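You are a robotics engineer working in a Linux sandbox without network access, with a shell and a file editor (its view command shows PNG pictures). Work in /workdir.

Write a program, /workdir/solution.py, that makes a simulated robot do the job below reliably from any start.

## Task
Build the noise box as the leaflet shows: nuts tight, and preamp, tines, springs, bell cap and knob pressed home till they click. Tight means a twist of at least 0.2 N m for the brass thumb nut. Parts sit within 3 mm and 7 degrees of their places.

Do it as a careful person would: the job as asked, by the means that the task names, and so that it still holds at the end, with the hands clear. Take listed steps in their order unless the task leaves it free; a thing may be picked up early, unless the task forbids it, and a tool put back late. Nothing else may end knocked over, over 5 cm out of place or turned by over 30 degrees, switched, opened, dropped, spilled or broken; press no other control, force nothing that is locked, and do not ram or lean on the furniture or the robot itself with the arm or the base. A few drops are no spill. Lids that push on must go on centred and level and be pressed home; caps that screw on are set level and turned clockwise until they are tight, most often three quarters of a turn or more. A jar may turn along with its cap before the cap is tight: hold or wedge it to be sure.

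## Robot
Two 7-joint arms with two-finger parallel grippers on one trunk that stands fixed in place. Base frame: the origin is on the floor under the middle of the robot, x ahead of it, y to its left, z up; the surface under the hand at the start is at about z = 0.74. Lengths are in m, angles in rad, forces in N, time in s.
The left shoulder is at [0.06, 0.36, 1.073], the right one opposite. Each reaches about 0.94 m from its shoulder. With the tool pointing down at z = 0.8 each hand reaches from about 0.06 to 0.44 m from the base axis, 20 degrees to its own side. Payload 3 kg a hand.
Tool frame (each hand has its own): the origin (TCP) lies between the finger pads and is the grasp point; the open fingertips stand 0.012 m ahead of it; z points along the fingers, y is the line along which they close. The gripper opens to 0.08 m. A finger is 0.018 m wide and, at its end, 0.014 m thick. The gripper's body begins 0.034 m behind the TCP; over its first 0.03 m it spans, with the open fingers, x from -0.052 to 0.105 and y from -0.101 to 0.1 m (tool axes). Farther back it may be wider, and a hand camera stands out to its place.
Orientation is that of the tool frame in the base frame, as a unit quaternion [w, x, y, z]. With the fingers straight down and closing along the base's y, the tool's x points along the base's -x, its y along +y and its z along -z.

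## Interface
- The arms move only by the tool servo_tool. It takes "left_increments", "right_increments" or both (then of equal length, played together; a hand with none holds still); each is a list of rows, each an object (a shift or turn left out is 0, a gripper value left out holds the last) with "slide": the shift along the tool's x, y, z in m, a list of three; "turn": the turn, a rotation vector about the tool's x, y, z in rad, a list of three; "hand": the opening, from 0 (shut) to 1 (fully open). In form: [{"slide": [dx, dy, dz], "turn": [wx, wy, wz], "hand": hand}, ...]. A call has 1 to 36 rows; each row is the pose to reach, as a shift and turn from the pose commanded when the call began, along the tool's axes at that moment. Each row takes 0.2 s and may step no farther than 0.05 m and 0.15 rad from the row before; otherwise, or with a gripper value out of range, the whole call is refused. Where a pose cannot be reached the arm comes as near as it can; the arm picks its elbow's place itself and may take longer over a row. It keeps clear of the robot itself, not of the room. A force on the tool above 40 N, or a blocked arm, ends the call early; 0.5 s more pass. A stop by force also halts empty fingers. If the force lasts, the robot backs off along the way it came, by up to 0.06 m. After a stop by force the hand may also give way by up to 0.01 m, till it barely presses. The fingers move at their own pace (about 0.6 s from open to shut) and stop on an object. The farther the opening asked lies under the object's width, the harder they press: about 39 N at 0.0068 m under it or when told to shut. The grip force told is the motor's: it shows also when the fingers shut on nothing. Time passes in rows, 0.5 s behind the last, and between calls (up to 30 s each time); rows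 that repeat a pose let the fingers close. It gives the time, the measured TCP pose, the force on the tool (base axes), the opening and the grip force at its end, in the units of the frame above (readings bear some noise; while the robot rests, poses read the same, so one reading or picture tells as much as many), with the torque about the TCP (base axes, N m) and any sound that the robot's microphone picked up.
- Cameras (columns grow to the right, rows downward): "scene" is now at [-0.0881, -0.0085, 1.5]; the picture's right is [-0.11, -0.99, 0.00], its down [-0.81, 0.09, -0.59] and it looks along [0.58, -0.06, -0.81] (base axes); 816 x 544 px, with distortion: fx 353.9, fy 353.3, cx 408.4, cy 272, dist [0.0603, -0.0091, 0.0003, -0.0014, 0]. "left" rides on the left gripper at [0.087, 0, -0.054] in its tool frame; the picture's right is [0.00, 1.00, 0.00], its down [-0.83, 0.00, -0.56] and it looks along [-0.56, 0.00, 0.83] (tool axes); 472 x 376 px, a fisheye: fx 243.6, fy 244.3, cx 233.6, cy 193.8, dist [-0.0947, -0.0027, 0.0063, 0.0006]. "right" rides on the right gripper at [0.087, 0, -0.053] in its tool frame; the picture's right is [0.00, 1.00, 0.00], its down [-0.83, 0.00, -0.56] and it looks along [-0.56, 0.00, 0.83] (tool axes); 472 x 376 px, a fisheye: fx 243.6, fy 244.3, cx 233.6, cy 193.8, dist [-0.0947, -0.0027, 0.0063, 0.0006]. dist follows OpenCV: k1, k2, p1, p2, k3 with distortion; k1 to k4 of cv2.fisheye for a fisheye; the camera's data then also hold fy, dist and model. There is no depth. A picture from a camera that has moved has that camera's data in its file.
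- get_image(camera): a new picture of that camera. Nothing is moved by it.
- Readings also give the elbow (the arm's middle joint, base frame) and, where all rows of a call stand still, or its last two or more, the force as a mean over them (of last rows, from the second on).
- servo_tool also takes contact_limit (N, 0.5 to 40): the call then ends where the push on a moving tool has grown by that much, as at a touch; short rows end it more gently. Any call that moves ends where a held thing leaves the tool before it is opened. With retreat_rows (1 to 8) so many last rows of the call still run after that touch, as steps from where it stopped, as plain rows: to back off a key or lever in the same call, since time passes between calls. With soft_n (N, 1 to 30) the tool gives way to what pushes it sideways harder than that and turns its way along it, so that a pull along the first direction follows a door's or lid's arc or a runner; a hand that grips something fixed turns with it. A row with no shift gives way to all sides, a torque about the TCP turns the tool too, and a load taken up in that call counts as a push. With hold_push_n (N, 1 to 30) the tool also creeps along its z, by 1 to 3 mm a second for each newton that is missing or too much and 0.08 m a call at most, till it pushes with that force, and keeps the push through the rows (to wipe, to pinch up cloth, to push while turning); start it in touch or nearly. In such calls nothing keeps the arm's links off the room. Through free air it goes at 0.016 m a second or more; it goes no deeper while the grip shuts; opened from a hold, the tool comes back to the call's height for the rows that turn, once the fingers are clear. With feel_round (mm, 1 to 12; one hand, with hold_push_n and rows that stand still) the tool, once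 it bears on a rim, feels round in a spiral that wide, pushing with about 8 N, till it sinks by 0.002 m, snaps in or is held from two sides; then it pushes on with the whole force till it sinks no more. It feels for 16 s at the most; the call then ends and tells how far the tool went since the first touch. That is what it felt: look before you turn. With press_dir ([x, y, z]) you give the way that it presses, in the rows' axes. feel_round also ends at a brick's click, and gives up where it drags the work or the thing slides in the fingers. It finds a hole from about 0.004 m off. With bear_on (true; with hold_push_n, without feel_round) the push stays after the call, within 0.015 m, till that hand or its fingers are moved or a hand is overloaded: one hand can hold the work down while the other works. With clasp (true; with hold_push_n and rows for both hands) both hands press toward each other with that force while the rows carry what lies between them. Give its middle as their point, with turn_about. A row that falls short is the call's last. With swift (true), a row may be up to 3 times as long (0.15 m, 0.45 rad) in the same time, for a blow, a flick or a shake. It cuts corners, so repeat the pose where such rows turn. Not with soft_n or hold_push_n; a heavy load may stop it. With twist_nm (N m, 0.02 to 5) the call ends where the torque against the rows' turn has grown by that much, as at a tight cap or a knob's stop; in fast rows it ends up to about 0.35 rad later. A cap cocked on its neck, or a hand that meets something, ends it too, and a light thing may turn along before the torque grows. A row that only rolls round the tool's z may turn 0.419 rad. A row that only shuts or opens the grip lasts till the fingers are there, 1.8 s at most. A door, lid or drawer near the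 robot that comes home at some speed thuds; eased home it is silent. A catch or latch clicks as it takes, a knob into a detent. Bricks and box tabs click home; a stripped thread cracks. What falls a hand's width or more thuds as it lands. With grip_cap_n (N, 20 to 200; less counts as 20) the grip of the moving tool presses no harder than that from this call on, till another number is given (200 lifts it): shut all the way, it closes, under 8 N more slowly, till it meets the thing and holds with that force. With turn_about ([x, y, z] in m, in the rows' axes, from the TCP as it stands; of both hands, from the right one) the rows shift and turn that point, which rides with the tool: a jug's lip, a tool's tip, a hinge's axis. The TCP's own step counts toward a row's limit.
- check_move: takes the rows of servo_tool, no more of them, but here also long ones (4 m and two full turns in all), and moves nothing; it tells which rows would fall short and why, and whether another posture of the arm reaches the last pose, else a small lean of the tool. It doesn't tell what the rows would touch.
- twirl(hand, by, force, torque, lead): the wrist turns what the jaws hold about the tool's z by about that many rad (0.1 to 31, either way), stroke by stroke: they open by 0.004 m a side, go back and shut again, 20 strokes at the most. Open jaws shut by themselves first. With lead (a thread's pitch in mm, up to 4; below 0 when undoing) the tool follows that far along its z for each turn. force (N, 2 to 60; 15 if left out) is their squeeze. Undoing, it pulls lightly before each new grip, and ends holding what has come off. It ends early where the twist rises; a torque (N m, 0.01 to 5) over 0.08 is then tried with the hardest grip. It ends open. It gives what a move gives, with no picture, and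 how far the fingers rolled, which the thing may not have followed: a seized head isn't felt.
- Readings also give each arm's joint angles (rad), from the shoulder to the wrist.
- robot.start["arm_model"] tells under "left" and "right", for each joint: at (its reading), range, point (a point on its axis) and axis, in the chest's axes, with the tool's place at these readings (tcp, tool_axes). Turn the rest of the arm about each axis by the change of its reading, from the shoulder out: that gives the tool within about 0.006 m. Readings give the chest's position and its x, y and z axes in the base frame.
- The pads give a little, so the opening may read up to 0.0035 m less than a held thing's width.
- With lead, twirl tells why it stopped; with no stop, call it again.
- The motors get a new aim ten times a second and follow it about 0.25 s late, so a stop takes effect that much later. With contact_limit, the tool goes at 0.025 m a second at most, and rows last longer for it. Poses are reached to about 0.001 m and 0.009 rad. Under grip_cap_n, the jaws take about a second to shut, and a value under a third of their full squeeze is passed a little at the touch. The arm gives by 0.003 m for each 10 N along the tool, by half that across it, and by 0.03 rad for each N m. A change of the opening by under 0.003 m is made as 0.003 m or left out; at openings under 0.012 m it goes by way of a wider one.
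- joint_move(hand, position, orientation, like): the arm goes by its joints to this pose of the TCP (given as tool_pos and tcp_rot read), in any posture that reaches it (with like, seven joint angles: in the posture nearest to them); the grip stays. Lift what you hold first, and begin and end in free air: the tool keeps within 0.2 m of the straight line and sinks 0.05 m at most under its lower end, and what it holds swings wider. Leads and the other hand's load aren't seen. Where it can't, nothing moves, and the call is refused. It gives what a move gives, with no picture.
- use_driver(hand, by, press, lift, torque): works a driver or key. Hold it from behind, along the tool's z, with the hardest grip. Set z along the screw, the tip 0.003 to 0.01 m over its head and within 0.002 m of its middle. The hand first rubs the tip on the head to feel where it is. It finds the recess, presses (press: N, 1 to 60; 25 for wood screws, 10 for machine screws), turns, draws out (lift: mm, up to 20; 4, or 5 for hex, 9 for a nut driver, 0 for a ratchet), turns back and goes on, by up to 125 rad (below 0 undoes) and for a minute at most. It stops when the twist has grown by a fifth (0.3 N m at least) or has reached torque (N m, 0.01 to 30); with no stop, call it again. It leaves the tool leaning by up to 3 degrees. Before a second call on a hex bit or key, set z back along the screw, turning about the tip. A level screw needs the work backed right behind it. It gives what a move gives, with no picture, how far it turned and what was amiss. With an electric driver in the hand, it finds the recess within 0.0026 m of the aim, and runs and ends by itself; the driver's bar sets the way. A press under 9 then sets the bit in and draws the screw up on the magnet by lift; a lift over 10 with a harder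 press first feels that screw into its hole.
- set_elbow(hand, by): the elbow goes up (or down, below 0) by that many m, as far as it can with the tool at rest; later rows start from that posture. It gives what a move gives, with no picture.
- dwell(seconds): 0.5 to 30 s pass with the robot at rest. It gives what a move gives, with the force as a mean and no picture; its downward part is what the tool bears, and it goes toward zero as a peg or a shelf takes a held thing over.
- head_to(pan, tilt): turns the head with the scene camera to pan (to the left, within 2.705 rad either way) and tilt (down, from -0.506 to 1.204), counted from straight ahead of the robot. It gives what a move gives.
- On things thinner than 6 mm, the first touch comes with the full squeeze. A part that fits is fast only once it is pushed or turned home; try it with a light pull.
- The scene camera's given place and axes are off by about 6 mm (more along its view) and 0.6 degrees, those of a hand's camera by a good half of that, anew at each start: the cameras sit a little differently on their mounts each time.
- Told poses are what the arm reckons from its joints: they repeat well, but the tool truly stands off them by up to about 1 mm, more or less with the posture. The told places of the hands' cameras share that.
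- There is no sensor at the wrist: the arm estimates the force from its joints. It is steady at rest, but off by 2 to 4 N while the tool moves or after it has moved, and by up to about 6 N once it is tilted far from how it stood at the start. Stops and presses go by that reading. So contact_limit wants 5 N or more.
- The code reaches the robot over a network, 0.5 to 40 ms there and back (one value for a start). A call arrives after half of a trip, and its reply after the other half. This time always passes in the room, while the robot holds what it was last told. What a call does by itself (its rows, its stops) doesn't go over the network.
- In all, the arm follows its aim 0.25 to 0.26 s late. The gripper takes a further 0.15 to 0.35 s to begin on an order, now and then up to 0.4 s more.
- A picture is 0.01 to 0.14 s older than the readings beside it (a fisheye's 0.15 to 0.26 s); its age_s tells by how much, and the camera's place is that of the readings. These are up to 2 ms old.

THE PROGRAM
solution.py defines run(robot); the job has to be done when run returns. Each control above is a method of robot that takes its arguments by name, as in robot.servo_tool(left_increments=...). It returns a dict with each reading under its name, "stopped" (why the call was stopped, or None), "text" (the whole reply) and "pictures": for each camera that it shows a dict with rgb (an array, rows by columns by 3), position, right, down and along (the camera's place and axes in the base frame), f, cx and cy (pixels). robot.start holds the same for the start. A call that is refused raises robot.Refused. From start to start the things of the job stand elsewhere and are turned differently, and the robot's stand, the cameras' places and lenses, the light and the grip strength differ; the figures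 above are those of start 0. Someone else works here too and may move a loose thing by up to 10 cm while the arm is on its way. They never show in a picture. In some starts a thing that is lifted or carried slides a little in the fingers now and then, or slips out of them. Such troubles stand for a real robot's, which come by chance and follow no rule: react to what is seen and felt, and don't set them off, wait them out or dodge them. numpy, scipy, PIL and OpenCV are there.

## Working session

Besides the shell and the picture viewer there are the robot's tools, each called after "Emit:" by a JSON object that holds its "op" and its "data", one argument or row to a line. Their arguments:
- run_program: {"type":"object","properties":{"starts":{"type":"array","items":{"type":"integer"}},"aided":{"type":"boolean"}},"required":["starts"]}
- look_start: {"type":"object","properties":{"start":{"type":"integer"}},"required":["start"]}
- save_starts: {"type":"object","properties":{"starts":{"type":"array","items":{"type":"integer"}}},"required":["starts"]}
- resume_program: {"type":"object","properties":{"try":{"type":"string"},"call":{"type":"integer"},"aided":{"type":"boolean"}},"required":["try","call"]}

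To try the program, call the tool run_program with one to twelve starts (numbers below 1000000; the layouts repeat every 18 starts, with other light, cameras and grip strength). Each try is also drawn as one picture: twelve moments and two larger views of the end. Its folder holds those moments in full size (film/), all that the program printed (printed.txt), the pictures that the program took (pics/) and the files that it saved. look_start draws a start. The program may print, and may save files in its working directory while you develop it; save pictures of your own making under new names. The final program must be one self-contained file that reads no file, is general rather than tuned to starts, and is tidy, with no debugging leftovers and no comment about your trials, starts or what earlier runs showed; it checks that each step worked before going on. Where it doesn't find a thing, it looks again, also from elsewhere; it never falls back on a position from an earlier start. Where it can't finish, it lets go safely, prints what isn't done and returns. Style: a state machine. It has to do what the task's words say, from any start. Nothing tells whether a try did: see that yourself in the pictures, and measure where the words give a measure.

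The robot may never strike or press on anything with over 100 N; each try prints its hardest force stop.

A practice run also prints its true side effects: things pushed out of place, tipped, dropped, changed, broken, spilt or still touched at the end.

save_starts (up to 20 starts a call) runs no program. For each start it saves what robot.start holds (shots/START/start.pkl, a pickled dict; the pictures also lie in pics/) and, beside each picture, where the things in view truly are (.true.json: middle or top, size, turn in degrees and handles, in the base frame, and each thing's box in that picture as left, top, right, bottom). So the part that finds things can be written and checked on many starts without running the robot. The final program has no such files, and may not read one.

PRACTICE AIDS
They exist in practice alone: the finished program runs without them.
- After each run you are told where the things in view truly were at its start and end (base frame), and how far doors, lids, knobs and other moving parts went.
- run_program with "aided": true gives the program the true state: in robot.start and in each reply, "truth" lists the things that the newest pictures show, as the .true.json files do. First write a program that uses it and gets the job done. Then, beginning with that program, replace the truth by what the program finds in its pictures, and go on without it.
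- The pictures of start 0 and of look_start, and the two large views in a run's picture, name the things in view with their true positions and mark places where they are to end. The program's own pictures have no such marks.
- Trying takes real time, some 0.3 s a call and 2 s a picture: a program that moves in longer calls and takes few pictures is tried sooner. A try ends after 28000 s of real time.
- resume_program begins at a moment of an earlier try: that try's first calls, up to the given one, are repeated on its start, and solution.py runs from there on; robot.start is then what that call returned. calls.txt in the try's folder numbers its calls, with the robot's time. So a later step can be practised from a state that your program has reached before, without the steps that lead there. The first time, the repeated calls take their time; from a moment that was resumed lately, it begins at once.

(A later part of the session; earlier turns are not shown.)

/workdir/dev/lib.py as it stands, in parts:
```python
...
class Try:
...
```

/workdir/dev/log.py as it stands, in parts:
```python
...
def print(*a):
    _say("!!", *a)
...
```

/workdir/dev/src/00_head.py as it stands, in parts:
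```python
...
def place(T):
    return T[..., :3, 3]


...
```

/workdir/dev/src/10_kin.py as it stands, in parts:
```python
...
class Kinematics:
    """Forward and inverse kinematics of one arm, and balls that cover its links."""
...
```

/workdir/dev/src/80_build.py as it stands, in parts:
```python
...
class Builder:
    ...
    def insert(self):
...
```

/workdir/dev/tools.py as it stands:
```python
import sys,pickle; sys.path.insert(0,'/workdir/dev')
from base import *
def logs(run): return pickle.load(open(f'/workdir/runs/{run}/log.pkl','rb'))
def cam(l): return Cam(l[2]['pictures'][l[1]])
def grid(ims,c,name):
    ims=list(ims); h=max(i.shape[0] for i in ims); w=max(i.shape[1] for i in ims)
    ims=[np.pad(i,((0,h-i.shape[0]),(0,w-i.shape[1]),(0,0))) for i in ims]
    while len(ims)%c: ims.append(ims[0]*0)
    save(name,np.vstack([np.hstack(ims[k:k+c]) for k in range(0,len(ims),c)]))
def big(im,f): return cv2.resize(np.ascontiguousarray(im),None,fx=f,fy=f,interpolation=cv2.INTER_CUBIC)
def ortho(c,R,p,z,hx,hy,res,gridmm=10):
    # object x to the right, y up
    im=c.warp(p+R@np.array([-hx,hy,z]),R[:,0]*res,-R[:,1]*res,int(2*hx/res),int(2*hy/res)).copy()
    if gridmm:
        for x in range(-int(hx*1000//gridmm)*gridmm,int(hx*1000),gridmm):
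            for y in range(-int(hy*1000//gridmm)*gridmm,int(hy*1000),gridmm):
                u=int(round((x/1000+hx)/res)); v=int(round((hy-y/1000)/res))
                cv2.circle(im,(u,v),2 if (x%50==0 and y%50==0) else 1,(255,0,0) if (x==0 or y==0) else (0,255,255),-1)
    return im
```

```bash
cd /workdir/runs; for s in 199 200 212; do echo "--- $s"; awk '/== 3 /{p=1} p' 016_start$s/log.txt | head -75 | cut -c1-190; done
```

```text
--- 199
 156    240 == 3 soundboard
 156    240   LOCATE
 163    250     locate soundboard(-268,65,31)t0 m2.23 err(0.0,0.8,1.5) t0/0 v [159, 163]
 163    250   PICK
 163    250     grasp left c0.4 w18 lean 10/10 at(0,10,16) 
 166    258     track (0.68) d(1.2,-0.6,-0.0) r(0.0,0.0,0.1) 
 171    263     refine (0.75) d(0.7,-0.2,-0.1) r(0.0,0.0,-0.0) 
 175    269   CARRY
 178    272   ALIGN
 180    273     in hand (0.58,0.59) d(0.7,-0.0,0.6) r(-0.0,-0.2,0.1) err(1.4,0.3,0.7) t0/0
 180    273   INSERT
 183    279      . servo_tool left {'contact_limit': 7} z0.8107 F(2,-1,-2) o18.0 stopped in row 15 (left hand): the force on the tool changed by as muc  
 183    279     lower (np.float64(0.02840022448637491),)  left 1.1 off(0.2,-0.3) 
 185    282   VERIFY
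 187    283     track (0.56) d(0.1,0.9,-0.0) r(0.0,-0.0,-0.6) 
 187    283     refine (0.78) d(-0.1,-0.8,1.1) r(-0.0,0.1,0.6) 
 187    283 == 4 thumb nut
 187    283   LOCATE
 194    297     locate thumb nut(-73,205,-2)t0 m2.33 err(-0.1,1.2,-0.2) t0/0 v [191, 194]
 194    297   PICK
 194    297     grasp right c0.9 w25 lean 0/0 at(0,0,18) 
 199    304     refine (0.82) d(0.1,0.5,0.0) r(0.0,-0.0,-0.0) 
 203    310   CARRY
 206    314   ALIGN
 208    315     track (0.75) d(-0.5,-0.4,0.2) r(0.0,-0.0,0.7) 
 208    315     in hand (0.82,0.84) d(-0.2,0.0,0.1) r(-0.0,-0.0,-0.0) err(-0.1,1.2,-0.2) t0/0
 211    318     track (0.82) d(-0.3,0.0,0.2) r(0.0,-0.0,0.0) 
 211    318     in hand (0.80,0.85) d(-0.1,-0.0,-0.1) r(0.0,-0.0,-0.0) err(-0.2,0.7,-0.5) t0/0
 211    318   INSERT
 214    322      . servo_tool right {'contact_limit': 7} z0.8183 F(-1,0,1) o23.7 stopped in row 9 (right hand): the force on the tool changed by as muc  
 214    322     lower (np.float64(0.017181303138391054),)  left -0.4 off(-0.5,0.4) 
 216    324   VERIFY
 218    326     track (0.89) d(-0.2,-0.4,0.2) r(0.0,-0.0,-0.1) 
 218    326     refine (0.68) d(-0.1,0.4,-0.5) r(-0.3,1.3,-0.0) 
 218    326   TIGHTEN
 218    326     sweep right 4.9
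 223    334     track (0.87) d(0.3,-0.3,0.0) r(0.0,0.0,-0.0) 
 224    337      . servo_tool right {'contact_limit': 9} z0.8400 F(-1,-0,-1) o33.9   ['right hand out of reach, approached as far as the arm can']
 224    337 !! thumb nut, tighten: the right arm falls short
 224    337   RECOVER
 225    339   TIGHTEN
 225    339     sweep right 4.9
 225    339 !! thumb nut, tighten: the right arm finds no way
 225    339   RECOVER
 226    341   TIGHTEN
 226    341     sweep right 4.9
 231    352     track (0.87) d(0.0,-0.3,-0.0) r(0.0,0.0,-0.0) 
 232    354      . servo_tool right {'contact_limit': 9} z0.8547 F(-2,0,-0) o33.9   ['right hand out of reach, approached as far as the arm can']
 232    354 !! thumb nut, tighten: the right arm falls short
 232    354   RECOVER
 233    356   TIGHTEN
 233    356     sweep right 4.9
 237    360     track (0.87) d(-0.1,0.2,-0.1) r(0.0,0.0,-0.0) 
 238    362      . servo_tool right {'contact_limit': 9} z0.8548 F(-1,0,1) o33.9   ['right hand out of reach, approached as far as the arm can']
 238    362 !! thumb nut, tighten: the right arm falls short
 238    362   RECOVER
 239    364   TIGHTEN
 239    364     sweep right 4.9
 239    364 !! SKIP thumb nut the right arm finds no way
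 239    364 !! thumb nut, tighten: the right arm finds no way
 239    364   RECOVER
 240    366 == 5 thumb nut
 240    366   LOCATE
 248    382     locate thumb nut(-386,-119,7)t0 m2.11 err(0.2,0.5,-0.3) t0/0 v [244, 248]
 248    382   PICK
 248    382     grasp right c0.7 w25 lean 10/10 at(0,-0,18) 
 253    392     refine (0.85) d(-0.8,0.1,-0.0) r(-0.0,0.0,0.0) 
 257    397   CARRY
 259    402   ALIGN
 261    402     track (0.89) d(-0.7,0.2,0.1) r(0.0,0.0,0.0) 
 261    402     in hand (0.76,0.78) d(-0.2,0.2,0.7) r(0.0,0.0,0.0) err(-0.4,0.8,0.4) t0/0
 261    402   INSERT
 264    407      . servo_tool right {'contact_limit': 7} z0.8182 F(-1,-0,1) o24.3 stopped in row 9 (right hand): the force on the tool changed by as muc  
 264    407     lower (np.float64(0.017913631367578172),)  left 0.1 off(-0.1,0.5) 
 266    410   VERIFY
--- 200
 164    242 == 3 soundboard
 164    242   LOCATE
 170    251     locate soundboard(-322,77,30)t0 m2.00 err(-0.5,0.1,1.2) t0/0 v [167, 170]
 170    251   PICK
 170    251     grasp left c0.9 w18 lean 10/10 at(0,10,16) 
 173    262     track (0.70) d(0.2,0.0,-0.1) r(0.0,-0.0,0.2) 
 178    269     refine (0.82) d(-0.2,-0.2,0.1) r(0.0,-0.0,-0.0) 
 182    274   CARRY
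 185    280   ALIGN
 187    281     in hand (0.68,0.68) d(0.2,-0.0,-0.7) r(0.2,0.1,-0.0) err(0.1,-0.2,0.8) t0/0
 187    281   INSERT
 190    287      . servo_tool left {'contact_limit': 7} z0.8124 F(0,1,-2) o17.9 stopped in row 14 (left hand): the force on the tool changed by as muc  
 190    287     lower (np.float64(0.02718981125518449),)  left 1.6 off(0.5,0.2) 
 191    288      . servo_tool left {'hold_push_n': 14} z0.8122 F(-5,5,11) o17.9   
 192    289     press (14,)  left 1.4 off(0.7,-0.0) 
 194    293   VERIFY
 196    294     track (0.69) d(-0.2,-0.5,-0.0) r(-0.0,-0.0,0.1) 
 196    294     refine (0.80) d(0.3,0.6,1.2) r(0.1,0.1,0.0) 
 196    294 == 4 thumb nut
 196    294   LOCATE
 203    304     locate thumb nut(304,-81,7)t0 m2.18 err(-0.5,0.2,-0.1) t0/0 v [199, 203]
 203    304   PICK
 203    304     grasp right c0.3 w25 lean 0/0 at(0,-0,16) 
 207    309     refine (0.80) d(0.6,0.3,0.0) r(0.0,0.0,-0.0) 
 211    314   CARRY
 214    318   ALIGN
 216    319     track (0.51) d(0.9,1.4,0.1) r(0.0,-0.0,0.2) 
 216    319     in hand (0.83,0.84) d(-0.5,0.0,1.4) r(0.0,0.0,0.0) err(-0.6,0.3,0.4) t0/1
 219    322     track (0.61) d(-0.5,-0.4,0.2) r(0.0,-0.0,-0.0) 
 219    322     in hand (0.81,0.81) d(0.1,-0.0,-0.6) r(0.0,0.0,0.0) err(-0.4,0.1,0.3) t0/1
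 219    322   INSERT
 222    326      . servo_tool right {'contact_limit': 7} z0.8166 F(-2,-1,3) o24.2 stopped in row 9 (right hand): the force on the tool changed by as muc  
 222    326     lower (np.float64(0.0168052251897095),)  left 0.8 off(-0.4,-0.4) 
 224    328   VERIFY
 226    329     track (0.74) d(-0.2,-0.2,0.2) r(0.0,-0.0,0.2) 
 226    329     refine (0.73) d(-0.1,0.4,0.7) r(-1.0,1.0,0.0) 
 226    329   TIGHTEN
 226    329     sweep right 4.9
 231    337     track (0.85) d(-0.4,-0.8,0.1) r(0.0,-0.0,-0.3) 
 233    342      . servo_tool right {'twist_nm': 0.25} z0.8104 F(-1,-4,1) o24.5   ['right hand out of reach, approached as far as the arm can']
 235    346      . servo_tool right {'twist_nm': 0.25} z0.8112 F(-1,-1,2) o24.4   ['right hand out of reach, approached as far as the arm can']
 237    349      . servo_tool right {'twist_nm': 0.25} z0.8112 F(2,-0,2) o24.4   ['right hand out of reach, approached as far as the arm can']
 239    352      . servo_tool right {'twist_nm': 0.25} z0.8111 F(-2,-4,2) o24.4   ['right hand out of reach, approached as far as the arm can']
 241    355      . servo_tool right {'twist_nm': 0.25} z0.8113 F(2,-0,2) o24.5   ['right hand out of reach, approached as far as the arm can']
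 243    359      . servo_tool right {'twist_nm': 0.25} z0.8122 F(-2,-1,1) o24.5   ['right hand out of reach, approached as far as the arm can']
 245    362      . servo_tool right {'twist_nm': 0.25} z0.8117 F(-0,-2,1) o24.5   ['right hand out of reach, approached as far as the arm can']
 247    366      . servo_tool right {'twist_nm': 0.25} z0.8117 F(1,-1,0) o24.5   ['right hand out of reach, approached as far as the arm can']
 249    369      . servo_tool right {'twist_nm': 0.25} z0.8114 F(0,-2,1) o24.4   ['right hand out of reach, approached as far as the arm can']
 251    372      . servo_tool right {'twist_nm': 0.25} z0.8113 F(0,-2,1) o24.4   ['right hand out of reach, approached as far as the arm can']
 253    376      . servo_tool right {'twist_nm': 0.25} z0.8113 F(1,-1,1) o24.4   ['right hand out of reach, approached as far as the arm can']
 255    379      . servo_tool right {'twist_nm': 0.25} z0.8113 F(1,-1,1) o24.4   ['right hand out of reach, approached as far as the arm can']
 257    383      . servo_tool right {'twist_nm': 0.25} z0.8113 F(0,-0,1) o24.4   ['right hand out of reach, approached as far as the arm can']
 259    386      . servo_tool right {'twist_nm': 0.25} z0.8112 F(1,0,1) o24.4   ['right hand out of reach, approached as far as the arm can']
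 261    390      . servo_tool right {'twist_nm': 0.25} z0.8117 F(0,-1,1) o24.4   ['right hand out of reach, approached as far as the arm can']
 263    394      . servo_tool right {'twist_nm': 0.25} z0.8116 F(3,-4,2) o24.2   ['right hand out of reach, approached as far as the arm can']
 265    397      . servo_tool right {'twist_nm': 0.25} z0.8118 F(1,-1,1) o24.2   ['right hand out of reach, approached as far as the arm can']
 267    401      . servo_tool right {'twist_nm': 0.25} z0.8118 F(0,-1,1) o24.2   ['right hand out of reach, approached as far as the arm can']
 269    404      . servo_tool right {'twist_nm': 0.25} z0.8117 F(1,-0,-0) o24.2   ['right hand out of reach, approached as far as the arm can']
 271    407      . servo_tool right {'twist_nm': 0.25} z0.8117 F(2,2,1) o24.1   ['right hand out of reach, approached as far as the arm can']
 273    410      . servo_tool right {'twist_nm': 0.25} z0.8114 F(0,-1,1) o23.9   ['right hand out of reach, approached as far as the arm can']
 275    413      . servo_tool right {'twist_nm': 0.25} z0.8114 F(0,1,1) o23.9   ['right hand out of reach, approached as far as the arm can']
 277    417      . servo_tool right {'twist_nm': 0.25} z0.8112 F(0,-0,0) o23.9   ['right hand out of reach, approached as far as the arm can']
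 279    421      . servo_tool right {'twist_nm': 0.25} z0.8129 F(-1,-1,4) o23.9   ['right hand out of reach, approached as far as the arm can']
 281    424      . servo_tool right {'twist_nm': 0.25} z0.8118 F(-0,-1,1) o23.9   ['right hand out of reach, approached as far as the arm can']
 283    428      . servo_tool right {'twist_nm': 0.25} z0.8117 F(0,-0,1) o23.9   ['right hand out of reach, approached as far as the arm can']
 285    431      . servo_tool right {'twist_nm': 0.25} z0.8117 F(-0,-0,1) o23.9   ['right hand out of reach, approached as far as the arm can']
 287    434      . servo_tool right {'twist_nm': 0.25} z0.8116 F(-1,1,1) o23.9   ['right hand out of reach, approached as far as the arm can']
 289    438      . servo_tool right {'twist_nm': 0.25} z0.8116 F(-1,0,2) o23.9   ['right hand out of reach, approached as far as the arm can']
 291    441      . servo_tool right {'twist_nm': 0.25} z0.8116 F(-2,-2,2) o23.9   ['right hand out of reach, approached as far as the arm can']
 293    444      . servo_tool right {'twist_nm': 0.25} z0.8125 F(-1,-0,1) o23.9   ['right hand out of reach, approached as far as the arm can']
 295    447      . servo_tool right {'twist_nm': 0.25} z0.8125 F(-1,-1,-1) o23.9   ['right hand out of reach, approached as far as the arm can']
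 297    450      . servo_tool right {'twist_nm': 0.25} z0.8124 F(-0,-2,0) o23.9   ['right hand out of reach, approached as far as the arm can']
 299    454      . servo_tool right {'twist_nm': 0.25} z0.8125 F(-0,-2,0) o23.9   ['right hand out of reach, approached as far as the arm can']
 301    457      . servo_tool right {'twist_nm': 0.25} z0.8125 F(-1,-4,1) o23.9   ['right hand out of reach, approached as far as the arm can']
 303    460      . servo_tool right {'twist_nm': 0.25} z0.8125 F(-2,-1,2) o23.9   ['right hand out of reach, approached as far as the arm can']
--- 212
 165    240 == 3 soundboard
 165    240   LOCATE
 172    250     locate soundboard(-336,60,30)t3 m2.02 err(-0.0,-0.1,1.4) t3/3 v [168, 172]
 172    250   PICK
 172    250     grasp left c0.8 w18 lean 7/10 at(0,10,16) 
 175    259     track (0.62) d(0.6,0.0,-0.0) r(0.0,-0.0,0.1) 
 180    266     refine (0.78) d(-0.2,-0.3,-0.1) r(-0.0,-0.1,-0.0) 
 184    272      . servo_tool left {} z0.8094 F(-1,-0,-1) o0.0 stopped in row 3 (left hand): the held thing left the tool; the comman  
 184    272 !! soundboard, pick: stopped in row 3 (left hand): the held thing left the tool; the commanded pose is now the measured one
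 184    272   RECOVER
 184    272 !! soundboard, recover: it slipped out of the fingers
 184    272   RECOVER
 186    274 == 3 soundboard
 186    274   SEARCH
 189    278     track (0.67) d(0.9,-0.4,-0.0) r(-0.0,0.0,-0.1) 
 192    282     track (0.63) d(-0.0,0.9,-0.0) r(-0.0,0.0,-0.1) 
 192    282 == 3 soundboard
 192    282   LOCATE
 199    293     locate soundboard(-336,60,30)t3 m2.01 err(-0.2,-0.1,1.3) t3/3 v [195, 199]
 199    293   PICK
 199    293     grasp right c0.9 w18 lean 3/0 at(0,10,16) 
 203    302     track (0.65) d(-1.4,-0.6,0.0) r(-0.0,-0.0,0.1) 
 209    310     refine (0.82) d(0.3,0.1,-0.1) r(0.1,-0.0,-0.1) 
 213    315   CARRY
 216    322   ALIGN
 218    323     in hand (0.66,0.66) d(-0.1,-0.2,-2.6) r(0.1,-0.1,0.1) err(-0.3,-0.1,0.6) t0/0
 218    323   INSERT
 221    328      . servo_tool right {'contact_limit': 7} z0.8140 F(0,-0,-1) o17.6 stopped in row 15 (right hand): the force on the tool changed by as mu  
 221    328     lower (np.float64(0.02841137096653756),)  left 1.2 off(0.1,0.5) 
 223    331   VERIFY
 225    332     track (0.57) d(-0.3,-0.1,-0.0) r(-0.0,0.0,-0.1) 
 225    332     refine (0.79) d(0.1,0.6,1.2) r(-0.0,-0.1,-0.2) 
 225    332 == 4 thumb nut
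 225    332   LOCATE
 234    346     locate thumb nut(272,234,-2)t0 m2.36 err(-0.2,-0.3,-0.1) t0/0 v [230, 234]
 234    346   PICK
 234    346     grasp right c0.4 w25 lean 0/0 at(0,0,16) 
 240    354     refine (0.74) d(0.1,0.3,-0.0) r(-0.0,0.0,-0.0) 
 244    359   CARRY
 247    364   ALIGN
 249    365     track (0.63) d(0.3,0.9,0.2) r(0.0,-0.0,-0.1) 
 249    365     in hand (0.90,0.87) d(-0.4,-0.1,0.6) r(-0.1,-0.0,-0.0) err(0.0,0.0,0.3) t0/0
 249    365   INSERT
 252    370      . servo_tool right {'contact_limit': 7} z0.8163 F(-1,0,2) o23.6 stopped in row 9 (right hand): the force on the tool changed by as muc  
 252    370     lower (np.float64(0.01690593719156874),)  left 0.4 off(-0.3,-0.2) 
 254    373   VERIFY
 256    374     track (0.80) d(0.0,0.0,0.2) r(0.0,-0.0,-0.1) 
 256    374     refine (0.71) d(-0.3,0.1,-0.5) r(-0.5,0.4,0.0) 
 256    374   TIGHTEN
 256    374     sweep right 4.9
 261    382     track (0.75) d(0.1,-1.3,0.1) r(0.0,-0.0,-0.5) 
 263    387      . servo_tool right {'twist_nm': 0.25} z0.8100 F(2,0,2) o23.8   ['right hand out of reach, approached as far as the arm can']
 264    387 !! thumb nut, tighten: NaN is not a number from -6.98132 to 6.98132
 264    387   RECOVER
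 266    390   TIGHTEN
 266    390     sweep right 4.9
 266    390 !! thumb nut, tighten: the right arm finds no way
 266    390   RECOVER
 267    392   TIGHTEN
 267    392     sweep right 4.9
 267    392 !! thumb nut, tighten: the right arm finds no way
 267    392   RECOVER
 268    394   TIGHTEN
 268    394     sweep right 4.9
 272    398     track (0.84) d(1.1,-0.2,0.1) r(0.0,-0.0,0.1) 
 273    400      . servo_tool right {'contact_limit': 9} z0.8486 F(0,1,0) o34.7   ['right hand out of reach, approached as far as the arm can']
 273    400 !! thumb nut, tighten: the right arm falls short
 273    400   RECOVER
 274    402   TIGHTEN
 274    402     sweep right 4.9
 274    402 !! SKIP thumb nut the right arm finds no way
 274    402 !! thumb nut, tighten: the right arm finds no way
 274    402   RECOVER
 275    404 == 5 thumb nut
 275    404   LOCATE
```

```bash
cd /workdir; ls runs/016_start200; sed -n 226,238p runs/016_start200/calls.txt | cut -c1-260; python - <<'E'
import sys; sys.path.insert(0,'/workdir/dev')
from lib import *
for nm in ('start200','start199','start212'):
    t=Try(nm)
    K=Kinematics(t.start,'right'); print(K.low,K.high,K.at); print(K.axes[6],K.tool[:3,2])
    for n,x in t.snaps.items():
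        if x['state']=='TIGHTEN' and n<700: print(n,x['side'],x['q'],place(x['tool']))
E
grep -n "roll\|twist_nm" dev/x*.py dev/tools.py dev/base.py | head -20
```

```text
calls.txt
film
film.png
log.txt
pics
printed.txt
snap.pkl
solution.py
226 329.5 s get_image
227 331.2 s servo_tool
228 335.6 s joint_move
229 336.3 s servo_tool
230 337.4 s dwell
231 337.4 s get_image
232 340.3 s servo_tool
233 342.5 s servo_tool
234 343.8 s servo_tool
235 345.9 s servo_tool
236 347.2 s servo_tool
237 349.2 s servo_tool
238 350.4 s servo_tool
[-2.862 -1.728 -2.862  0.105 -2.862 -0.576 -3.648] [2.862 1.728 2.862 3.037 2.862 3.124 2.077] [-0.131 -0.866 -0.036  2.738 -0.029  1.27  -0.146]
[-0. -0. -1.] [-0. -0. -1.]
231 right [ 1.529  0.681 -0.897  2.005  0.742  0.819  1.871] [0.525 0.012 0.861]
532 right [ 1.621  0.75  -1.002  1.997  0.841  0.866  1.89 ] [0.525 0.015 0.866]
[-2.862 -1.728 -2.862  0.105 -2.862 -0.576 -3.648] [2.862 1.728 2.862 3.037 2.862 3.124 2.077] [-0.325 -0.427  0.013  2.57   0.006  0.998 -0.317]
[ 0. -0. -1.] [ 0. -0. -1.]
223 right [ 1.44   0.71  -0.99   2.044  0.82   0.829  1.881] [ 0.577 -0.084  0.865]
231 right [ 1.484  0.745 -1.035  2.044  0.86   0.84   1.876] [ 0.578 -0.082  0.867]
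237 right [ 1.487  0.749 -1.037  2.046  0.864  0.836  1.876] [ 0.578 -0.083  0.866]
312 right [ 0.997  0.422 -0.836  2.293  0.548  0.625  1.888] [ 0.579 -0.292  0.862]
380 right [ 1.216  0.555 -1.042  2.281  0.764  0.672  1.892] [ 0.583 -0.289  0.865]
391 right [ 1.033  0.394 -0.853  2.335  0.539  0.602  1.874] [ 0.567 -0.287  0.863]
[-2.862 -1.728 -2.862  0.105 -2.862 -0.576 -3.648] [2.862 1.728 2.862 3.037 2.862 3.124 2.077] [ 0.039 -0.436  0.078  2.669  0.042  0.908  0.084]
[-0. -0. -1.] [-0. -0. -1.]
261 right [ 1.679  0.607 -0.951  2.143  0.74   0.757  1.874] [0.476 0.015 0.863]
272 right [ 1.742  0.649 -1.014  2.142  0.803  0.771  1.888] [0.477 0.017 0.866]
dev/x7.py:7:    def roll(a,hand,step=0.41,**kw):
dev/x7.py:10:    r=roll(2.0,0,twist_nm=0.25,grip_cap_n=20); L.say('first')
dev/x7.py:13:        roll(-4.0,0.034/0.08); L.say('back'); 
dev/x7.py:15:        y=yaw(); r=roll(4.0,0,twist_nm=0.25); L.say('fwd'); tot+=(y-yaw())%6.2832; print('  total %.1f'%tot,L.q)
dev/x9.py:43:    def roll(a,hand,step=0.41,**kw):
dev/x9.py:48:        roll(L.q[6]-1.7,0.034/0.08); y=yaw()
dev/x9.py:50:        r=roll(4.0,0,twist_nm=0.25,grip_cap_n=20); tot+=(y-yaw()+.1)%6.2832-.1; L.say('fwd %.1f'%tot)
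dev/x9.py:55:    roll(L.q[6]-1.0,0.034/0.08)
```

```bash
cd /workdir; sed -n 38,60p dev/x9.py; sed -n 1,22p dev/x7.py; grep -n "total\|first\|back" runs/012*/printed.txt | head -12 | cut -c1-250
```

```text
    R=DOWN; p=C(103,-53,15.5); over(L,p,R,0.028)
    L.go(p,R,step=0.002,contact_limit=7); L.say('touch')
    L.still(4,hold_push_n=8,feel_round=2); L.say('feel'); L.shot('nut felt'); truth('nut')
    P=L.p.copy()
    def yaw(): return Rot.from_matrix(L.R@DOWN).as_euler('ZYX')[0]
    def roll(a,hand,step=0.41,**kw):
        n=math.ceil(abs(a)/step); rows=[{'hand':hand}]+[{'turn':[0,0,a*(i+1)/n],'hand':hand} for i in range(n)]
        r=robot.servo_tool(left_increments=rows,**kw); L.take(r); return r
    tot=0
    for k in range(15):
        roll(L.q[6]-1.7,0.034/0.08); y=yaw()
        L.go(P-[0,0,tot/6283.],Rz(y)@DOWN)
        r=roll(4.0,0,twist_nm=0.25,grip_cap_n=20); tot+=(y-yaw()+.1)%6.2832-.1; L.say('fwd %.1f'%tot)
        if k%3==0 or r['stopped']: L.shot('nut'); truth('nut')
        if r['stopped'] and tot>30: break
    L.still(4); L.say('still')
    L.grip(0.034); L.say('open'); L.shot('nut open'); truth('nut')
    roll(L.q[6]-1.0,0.034/0.08)
    for cap in (20,200):
        L.grip(0,grip_cap_n=cap); L.still(3); L.say('shut')
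        for k in range(7):
            r=robot.servo_tool(left_increments=[{'turn':[0,0,0.03]}]*3); L.take(r); L.say('inch %.3f'%yaw())
        L.grip(0.034); L.say('open'); L.shot('nut'); truth('nut')
def truth(name):
    r=LOG[-1][2]; print('  truth',[(t['name'][:9],t['centre'],t['yaw'],t['tilt']) for t in r['truth'] if (name in t['name'] or 'board' in t['name']) and abs(t['centre'][0]-.48)<.08 and abs(t['centre'][1]+.14)<.13])
def run(robot):
  try:
    L=Arm(robot,'left'); P=L.p.copy()
    def yaw(): return Rot.from_matrix(L.R@DOWN).as_euler('ZYX')[0]
    def roll(a,hand,step=0.41,**kw):
        n=math.ceil(abs(a)/step); rows=[{'hand':hand}]+[{'turn':[0,0,a*(i+1)/n],'hand':hand} for i in range(n)]
        r=robot.servo_tool(left_increments=rows,**kw); L.take(r); return r
    r=roll(2.0,0,twist_nm=0.25,grip_cap_n=20); L.say('first')
    tot=2.0
    for k in range(14):
        roll(-4.0,0.034/0.08); L.say('back'); 
        L.go(P-[0,0,tot/6283.],Rz(2.0)@DOWN); L.say('  set')
        y=yaw(); r=roll(4.0,0,twist_nm=0.25); L.say('fwd'); tot+=(y-yaw())%6.2832; print('  total %.1f'%tot,L.q)
        if k%2 or r['stopped']: L.shot('nut'); truth('nut')
        if r['stopped'] and tot>30: break
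    L.still(4); L.say('still')
    L.grip(0.034); L.still(3); L.say('open'); L.shot('nut open'); truth('nut')
    L.go(L.p,DOWN); L.grip(0); L.still(3); L.say('shut')
    for k in range(10):
        r=robot.servo_tool(left_increments=[{'turn':[0,0,0.03]}]*3); L.take(r); L.say('inch %.3f'%yaw())
19:feel t 124.3 p [ 0.4367 -0.1844  0.825 ] f [ 1.8 -2.4 -0.2] tq [0.23, -0.14, 0.03] w 0.0223 g 39.4 | row 4 (right hand): it sank and bears again, or is held from two sides {'the right tool went since the first touch': [-0.0044, 0.0008, -0.0055]}
30:feel t 162.4 p [ 0.4325 -0.0949  0.8273] f [ 1.4 -4.9  7.6] tq [0.28, -0.31, -0.08] w 0.0445 g 34.6 |  {'the right tool went since the first touch': [-0.0098, 0.0014, -0.0043]}
57:feel t 217.9 p [ 0.4411 -0.0906  0.8082] f [-1.5 14.  19.9] tq [0.63, -0.12, 0.17] w 0.0371 g 7.7 |  {'the left tool went since the first touch': [-0.0005, 0.0053, -0.0352]}
68:feel t 256.6 p [ 0.4209 -0.2393  0.8166] f [ 0.1 -2.9  9.1] tq [0.39, -0.1, 0.03] w 0.0241 g 39.4 |  {'the left tool went since the first touch': [-0.008, 0.0023, -0.0003]}
117:feel t 408.4 p [ 0.4862 -0.0726  0.9067] f [ 0.8 -1.   0.5] tq [-0.02, 0.01, -0.09] w 0.0043 g 39.0 | row 4 (right hand): it sank and bears again, or is held from two sides {'the right tool went since the first touch': [0.0008, 0.0008, -0.0051], 
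```

```bash
cd /workdir/runs; awk '/== 6 /{p=1} p' 016_start199/log.txt | grep -v "twist_nm.*out of reach" | awk '/== 8 /{p=1} p' | head -150 | cut -c1-170
```

```text
1489   2415 == 8 spring
1489   2415   LOCATE
1496   2428     locate spring(300,30,29)t0 m1.77 err(0.7,1.2,0.3) t0/0 v [1493, 1496]
1496   2428   PICK
1496   2428     grasp right c0.1 w17 lean 0/0 at(0,0,47) 
1500   2436     refine (0.51) d(2.1,-0.0,0.0) r(-0.0,-0.0,0.0) 
1504   2441   CARRY
1507   2446   ALIGN
1509   2447     track (0.71) d(-0.3,0.1,0.0) r(-0.0,-0.0,0.0) 
1509   2447     in hand (0.59,0.68) d(-0.5,0.2,0.7) r(-0.1,0.1,0.0) err(1.2,3.2,0.5) t0/1
1509   2447   INSERT
1512   2451      . servo_tool right {'contact_limit': 7} z0.8546 F(-1,1,0) o17.1 stopped in row 4 (right hand): the force on the tool changed by as muc  
1512   2451     lower (np.float64(0.015737660078385948),)  left 10.5 off(0.2,0.4) 
1514   2452     track (0.71) d(0.4,-0.2,0.0) r(-0.0,-0.0,-0.0) 
1514   2452     in hand (0.65,0.65) d(-0.5,-1.7,0.0) r(-0.1,-0.0,-0.0) err(0.4,1.1,0.2) t0/0
1515   2453   INSERT
1518   2457      . servo_tool right {'contact_limit': 7} z0.8462 F(-0,0,2) o17.1 stopped in row 8 (right hand): the force on the tool changed by as muc  
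1518   2457     lower (np.float64(0.015963165776126328),)  left 1.1 off(0.3,0.1) 
1519   2459      . servo_tool right {'hold_push_n': 22} z0.8448 F(-8,-2,22) o17.1  snap 
1520   2460     press (22,)  left -0.3 off(0.6,0.7) CLICK
1522   2462   VERIFY
1522   2462 == 9 spring
1522   2462   LOCATE
1531   2475     locate spring(444,134,1)t88 m1.44 err(0.5,-0.0,1.4) t88/92 v [1526, 1531]
1531   2475   PICK
1531   2475     grasp right c4.5 w17 lean 38/50 at(0,-9,55) RELAY
1537   2487     refine (0.51) d(0.0,0.6,-0.0) r(0.1,-0.5,-1.1) 
1541   2492   SET_DOWN
1545   2505      . servo_tool right {'contact_limit': 7} z0.8063 F(2,2,2) o15.9 stopped in row 14 (right hand): the force on the tool changed by as mu  
1547   2508   LOCATE
1554   2517     locate spring(343,-28,29)t0 m1.74 err(1.1,0.2,0.3) t0/0 v [1551, 1554]
1554   2517   PICK
1554   2517     grasp right c0.1 w17 lean 0/0 at(0,-0,47) 
1558   2521     refine (0.51) d(0.2,0.0,-0.0) r(-0.0,-0.0,0.0) 
1562   2527   CARRY
1565   2532   ALIGN
1567   2533     track (0.78) d(0.4,0.5,0.0) r(-0.0,-0.0,0.1) 
1567   2533     in hand (0.69,0.76) d(0.1,0.1,1.0) r(0.2,-0.1,-0.0) err(-0.2,1.1,0.9) t0/0
1567   2533   INSERT
1570   2537      . servo_tool right {'contact_limit': 7} z0.8454 F(-2,2,1) o17.1 stopped in row 8 (right hand): the force on the tool changed by as muc  
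1570   2537     lower (np.float64(0.014938075381466406),)  left 1.6 off(0.3,0.2) 
1571   2539      . servo_tool right {'hold_push_n': 22} z0.8438 F(-7,-0,21) o17.1  snap 
1572   2540     press (22,)  left 0.0 off(1.3,1.1) CLICK
1574   2544   VERIFY
1574   2544 == 10 spring
1574   2544   SEARCH
1578   2550     track (0.77) d(1.1,0.2,0.0) r(0.0,-0.0,0.2) 
1581   2553     track (0.00) d(0.0,-0.0,0.0) r(0.0,0.0,-0.0) 
1584   2558     track (0.86) d(0.1,-1.8,0.0) r(0.0,-0.0,-0.2) 
1584   2558 == 10 spring
1584   2558   LOCATE
1590   2569     locate spring(-146,24,96)t0 m0.75 err(-77.4,92.4,17.6) t0/0 v [1587, 1590]
1590   2569     locate spring(246,31,29)t0 m1.59 err(1.9,-2.4,0.3) t0/0 v [1590, 1587]
1590   2569     locate spring(132,113,11)t95 m1.00 err(83.8,111.5,-17.8) t95/0 v [1590]
1590   2569     locate spring(6,94,62)t102 m1.61 err(1.5,-11.4,-16.4) t102/0 v [1590]
1590   2569     locate spring(-103,11,46)t68 m0.84 err(-90.2,48.9,-32.3) t68/0 v [1587]
1590   2569 !! spring, locate: it is not where it was
1590   2569   RECOVER
1590   2569 == 10 spring
1590   2569   LOCATE
1597   2583     locate spring(242,29,29)t0 m1.66 err(0.3,0.9,0.2) t0/0 v [1594, 1597]
1597   2583   PICK
1597   2583     grasp right c0.2 w17 lean 0/0 at(-0,0,47) 
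1602   2591     refine (0.61) d(0.8,0.1,0.0) r(0.0,-0.0,-0.0) 
1606   2596   CARRY
1609   2599   ALIGN
1611   2600     track (0.85) d(-1.2,0.5,0.0) r(0.0,-0.0,-0.1) 
1611   2600     in hand (0.51,0.57) d(0.2,-0.1,-0.9) r(-0.0,0.0,0.0) err(0.0,0.3,-2.1) t0/1
1614   2603     track (0.84) d(-0.2,0.2,-0.0) r(-0.0,-0.0,-0.0) 
1614   2603     in hand (0.56,0.67) d(0.4,1.0,-1.2) r(3.4,-2.7,-0.0) err(0.4,1.9,-3.1) t4/0
1617   2605     track (0.84) d(0.4,-0.1,0.0) r(0.0,-0.0,0.0) 
1617   2605     in hand (0.71,0.71) d(0.1,-0.1,0.1) r(-0.0,-0.1,0.0) err(0.3,1.0,-2.9) t0/4
1617   2605   INSERT
1620   2609      . servo_tool right {'contact_limit': 7} z0.8527 F(1,2,-2) o16.2 stopped in row 6 (right hand): the force on the tool changed by as muc  
1620   2609     lower (np.float64(0.015682427590077316),)  left 5.9 off(0.5,0.1) 
1621   2611      . servo_tool right {'hold_push_n': 22} z0.8436 F(-8,2,22) o16.2  snap 
1622   2612     press (22,)  left -3.2 off(0.9,0.8) CLICK
1624   2615   VERIFY
1624   2615 == 11 red tine
1624   2615   LOCATE
1630   2622     locate red tine(290,112,60)t0 m2.04 err(0.6,0.9,0.0) t0/0 v [1627, 1630]
1630   2622   PICK
1630   2622     grasp right c0.1 w5 lean 0/0 at(-0,0,107) 
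1634   2629     refine (0.64) d(-0.2,-0.1,-0.0) r(0.0,-0.0,0.0) 
1638   2634   CARRY
1641   2638   ALIGN
1643   2639     track (0.73) d(0.0,-0.1,-0.0) r(-0.0,-0.0,-0.1) 
1643   2639     in hand (0.68,0.83) d(0.2,1.9,-3.7) r(2.3,-0.6,-0.0) err(0.1,1.8,-3.8) t2/0
1646   2641     track (0.75) d(0.0,0.3,0.0) r(0.0,-0.0,-0.0) 
1646   2641     in hand (0.82,0.81) d(0.1,0.1,0.2) r(0.0,-0.1,-0.0) err(0.1,1.4,-4.5) t0/2
1646   2641   INSERT
1649   2646      . servo_tool right {'contact_limit': 7} z0.9192 F(2,3,2) o4.5 stopped in row 7 (right hand): the force on the tool changed by as muc  
1649   2646     lower (np.float64(0.02066280388145225),)  left 9.8 off(1.1,0.2) 
1650   2647      . servo_tool right {'hold_push_n': 22} z0.9187 F(-1,3,22) o4.5   
1651   2648     press (22,)  left 9.2 off(2.4,3.3) 
1652   2650      . servo_tool right {'hold_push_n': 30} z0.9085 F(-0,4,21) o4.5   
1653   2651     press (30,)  left -0.8 off(2.4,4.0) 
1656   2654     track (0.76) d(-0.3,0.4,-0.0) r(-0.0,-0.0,-0.1) 
1656   2654     in hand (0.60,0.80) d(-0.2,-0.5,9.1) r(-0.8,0.2,-0.0) err(0.3,1.9,-5.6) t1/4
1656   2654   INSERT
1659   2658      . servo_tool right {'contact_limit': 7} z0.9087 F(2,1,1) o4.5 stopped in row 7 (right hand): the force on the tool changed by as muc  
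1659   2658     lower (np.float64(0.02133231472860508),)  left 8.4 off(0.4,1.0) 
1660   2659      . servo_tool right {'hold_push_n': 22} z0.9077 F(-2,2,20) o4.5   
1661   2660     press (22,)  left 7.4 off(1.4,2.7) 
1662   2662      . servo_tool right {'hold_push_n': 30} z0.8967 F(-2,5,23) o4.5   
1663   2663     press (30,)  left -3.7 off(1.2,3.4) 
1666   2666     track (0.73) d(-0.4,0.2,-0.0) r(0.0,-0.0,-0.0) 
1666   2666     in hand (0.57,0.80) d(-0.4,-0.4,12.4) r(-1.0,0.2,-0.0) err(-0.1,1.7,-4.4) t1/5
1666   2666   INSERT
1669   2670      . servo_tool right {'contact_limit': 7} z0.8971 F(1,2,1) o4.5 stopped in row 8 (right hand): the force on the tool changed by as muc  
1669   2670     lower (np.float64(0.020672303024259816),)  left 9.3 off(0.0,0.7) 
1670   2672      . servo_tool right {'hold_push_n': 22} z0.8935 F(-1,3,18) o4.5   
1671   2673     press (22,)  left 5.8 off(0.7,3.2) 
1672   2675      . servo_tool right {'hold_push_n': 30} z0.8935 F(-3,2,30) o4.5   
1673   2676     press (30,)  left 6.0 off(2.0,3.6) 
1676   2678     track (0.73) d(0.2,0.2,0.0) r(-0.0,-0.0,-0.0) 
1676   2678     in hand (0.56,0.71) d(-0.4,-1.2,4.0) r(-2.7,0.8,-0.0) err(-0.3,1.8,-3.9) t3/6
1676   2678   INSERT
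1679   2682      . servo_tool right {'contact_limit': 7} z0.8939 F(-0,1,-0) o4.5 stopped in row 7 (right hand): the force on the tool changed by as muc  
1679   2682     lower (np.float64(0.01986250096262498),)  left 10.1 off(-0.2,-0.0) 
1680   2684      . servo_tool right {'hold_push_n': 22} z0.8938 F(-4,0,22) o4.5   
1681   2685     press (22,)  left 10.1 off(0.3,0.4) 
1682   2687      . servo_tool right {'hold_push_n': 30} z0.8937 F(-6,-0,31) o4.5   
1683   2688     press (30,)  left 10.0 off(1.3,1.5) 
1684   2689 !! red tine, insert: it does not go in
1684   2689   RECOVER
1685   2691   CARRY
1688   2694   ALIGN
1690   2694     track (0.73) d(-0.1,0.1,-0.0) r(-0.0,-0.0,-0.0) 
1690   2694     in hand (0.76,0.79) d(-0.3,0.0,-0.4) r(-0.0,0.3,0.0) err(-0.3,2.6,-4.6) t0/4
1690   2694   INSERT
1693   2699      . servo_tool right {'contact_limit': 7} z0.8938 F(-1,1,0) o4.5 stopped in row 7 (right hand): the force on the tool changed by as muc  
1693   2699     lower (np.float64(0.020775229620675458),)  left 9.6 off(0.4,-0.3) 
1694   2700      . servo_tool right {'hold_push_n': 22} z0.8939 F(-5,-1,22) o4.5   
1695   2701     press (22,)  left 9.7 off(0.8,-0.0) 
1696   2703      . servo_tool right {'hold_push_n': 30} z0.8936 F(-6,-0,30) o4.5   
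1697   2704     press (30,)  left 9.5 off(1.3,1.0) 
1698   2705 !! red tine, insert: it does not go in
1698   2705   RECOVER
1699   2707   CARRY
1702   2710   ALIGN
1704   2711     track (0.69) d(0.2,-0.2,-0.0) r(-0.0,-0.0,0.0) 
1704   2711     in hand (0.75,0.79) d(0.3,-0.2,-0.4) r(-0.1,0.2,0.0) err(0.3,2.6,-5.4) t0/5
1704   2711   INSERT
1707   2715      . servo_tool right {'contact_limit': 7} z0.8937 F(-2,3,1) o4.5 stopped in row 8 (right hand): the force on the tool changed by as muc  
1707   2715     lower (np.float64(0.020674239517942446),)  left 9.1 off(0.0,0.7) 
1708   2717      . servo_tool right {'hold_push_n': 22} z0.8938 F(-6,1,22) o4.5   
1709   2718     press (22,)  left 9.2 off(0.6,0.6) 
1710   2720      . servo_tool right {'hold_push_n': 30} z0.8936 F(-6,1,30) o4.5   
1711   2721     press (30,)  left 9.2 off(1.0,1.6) 
```

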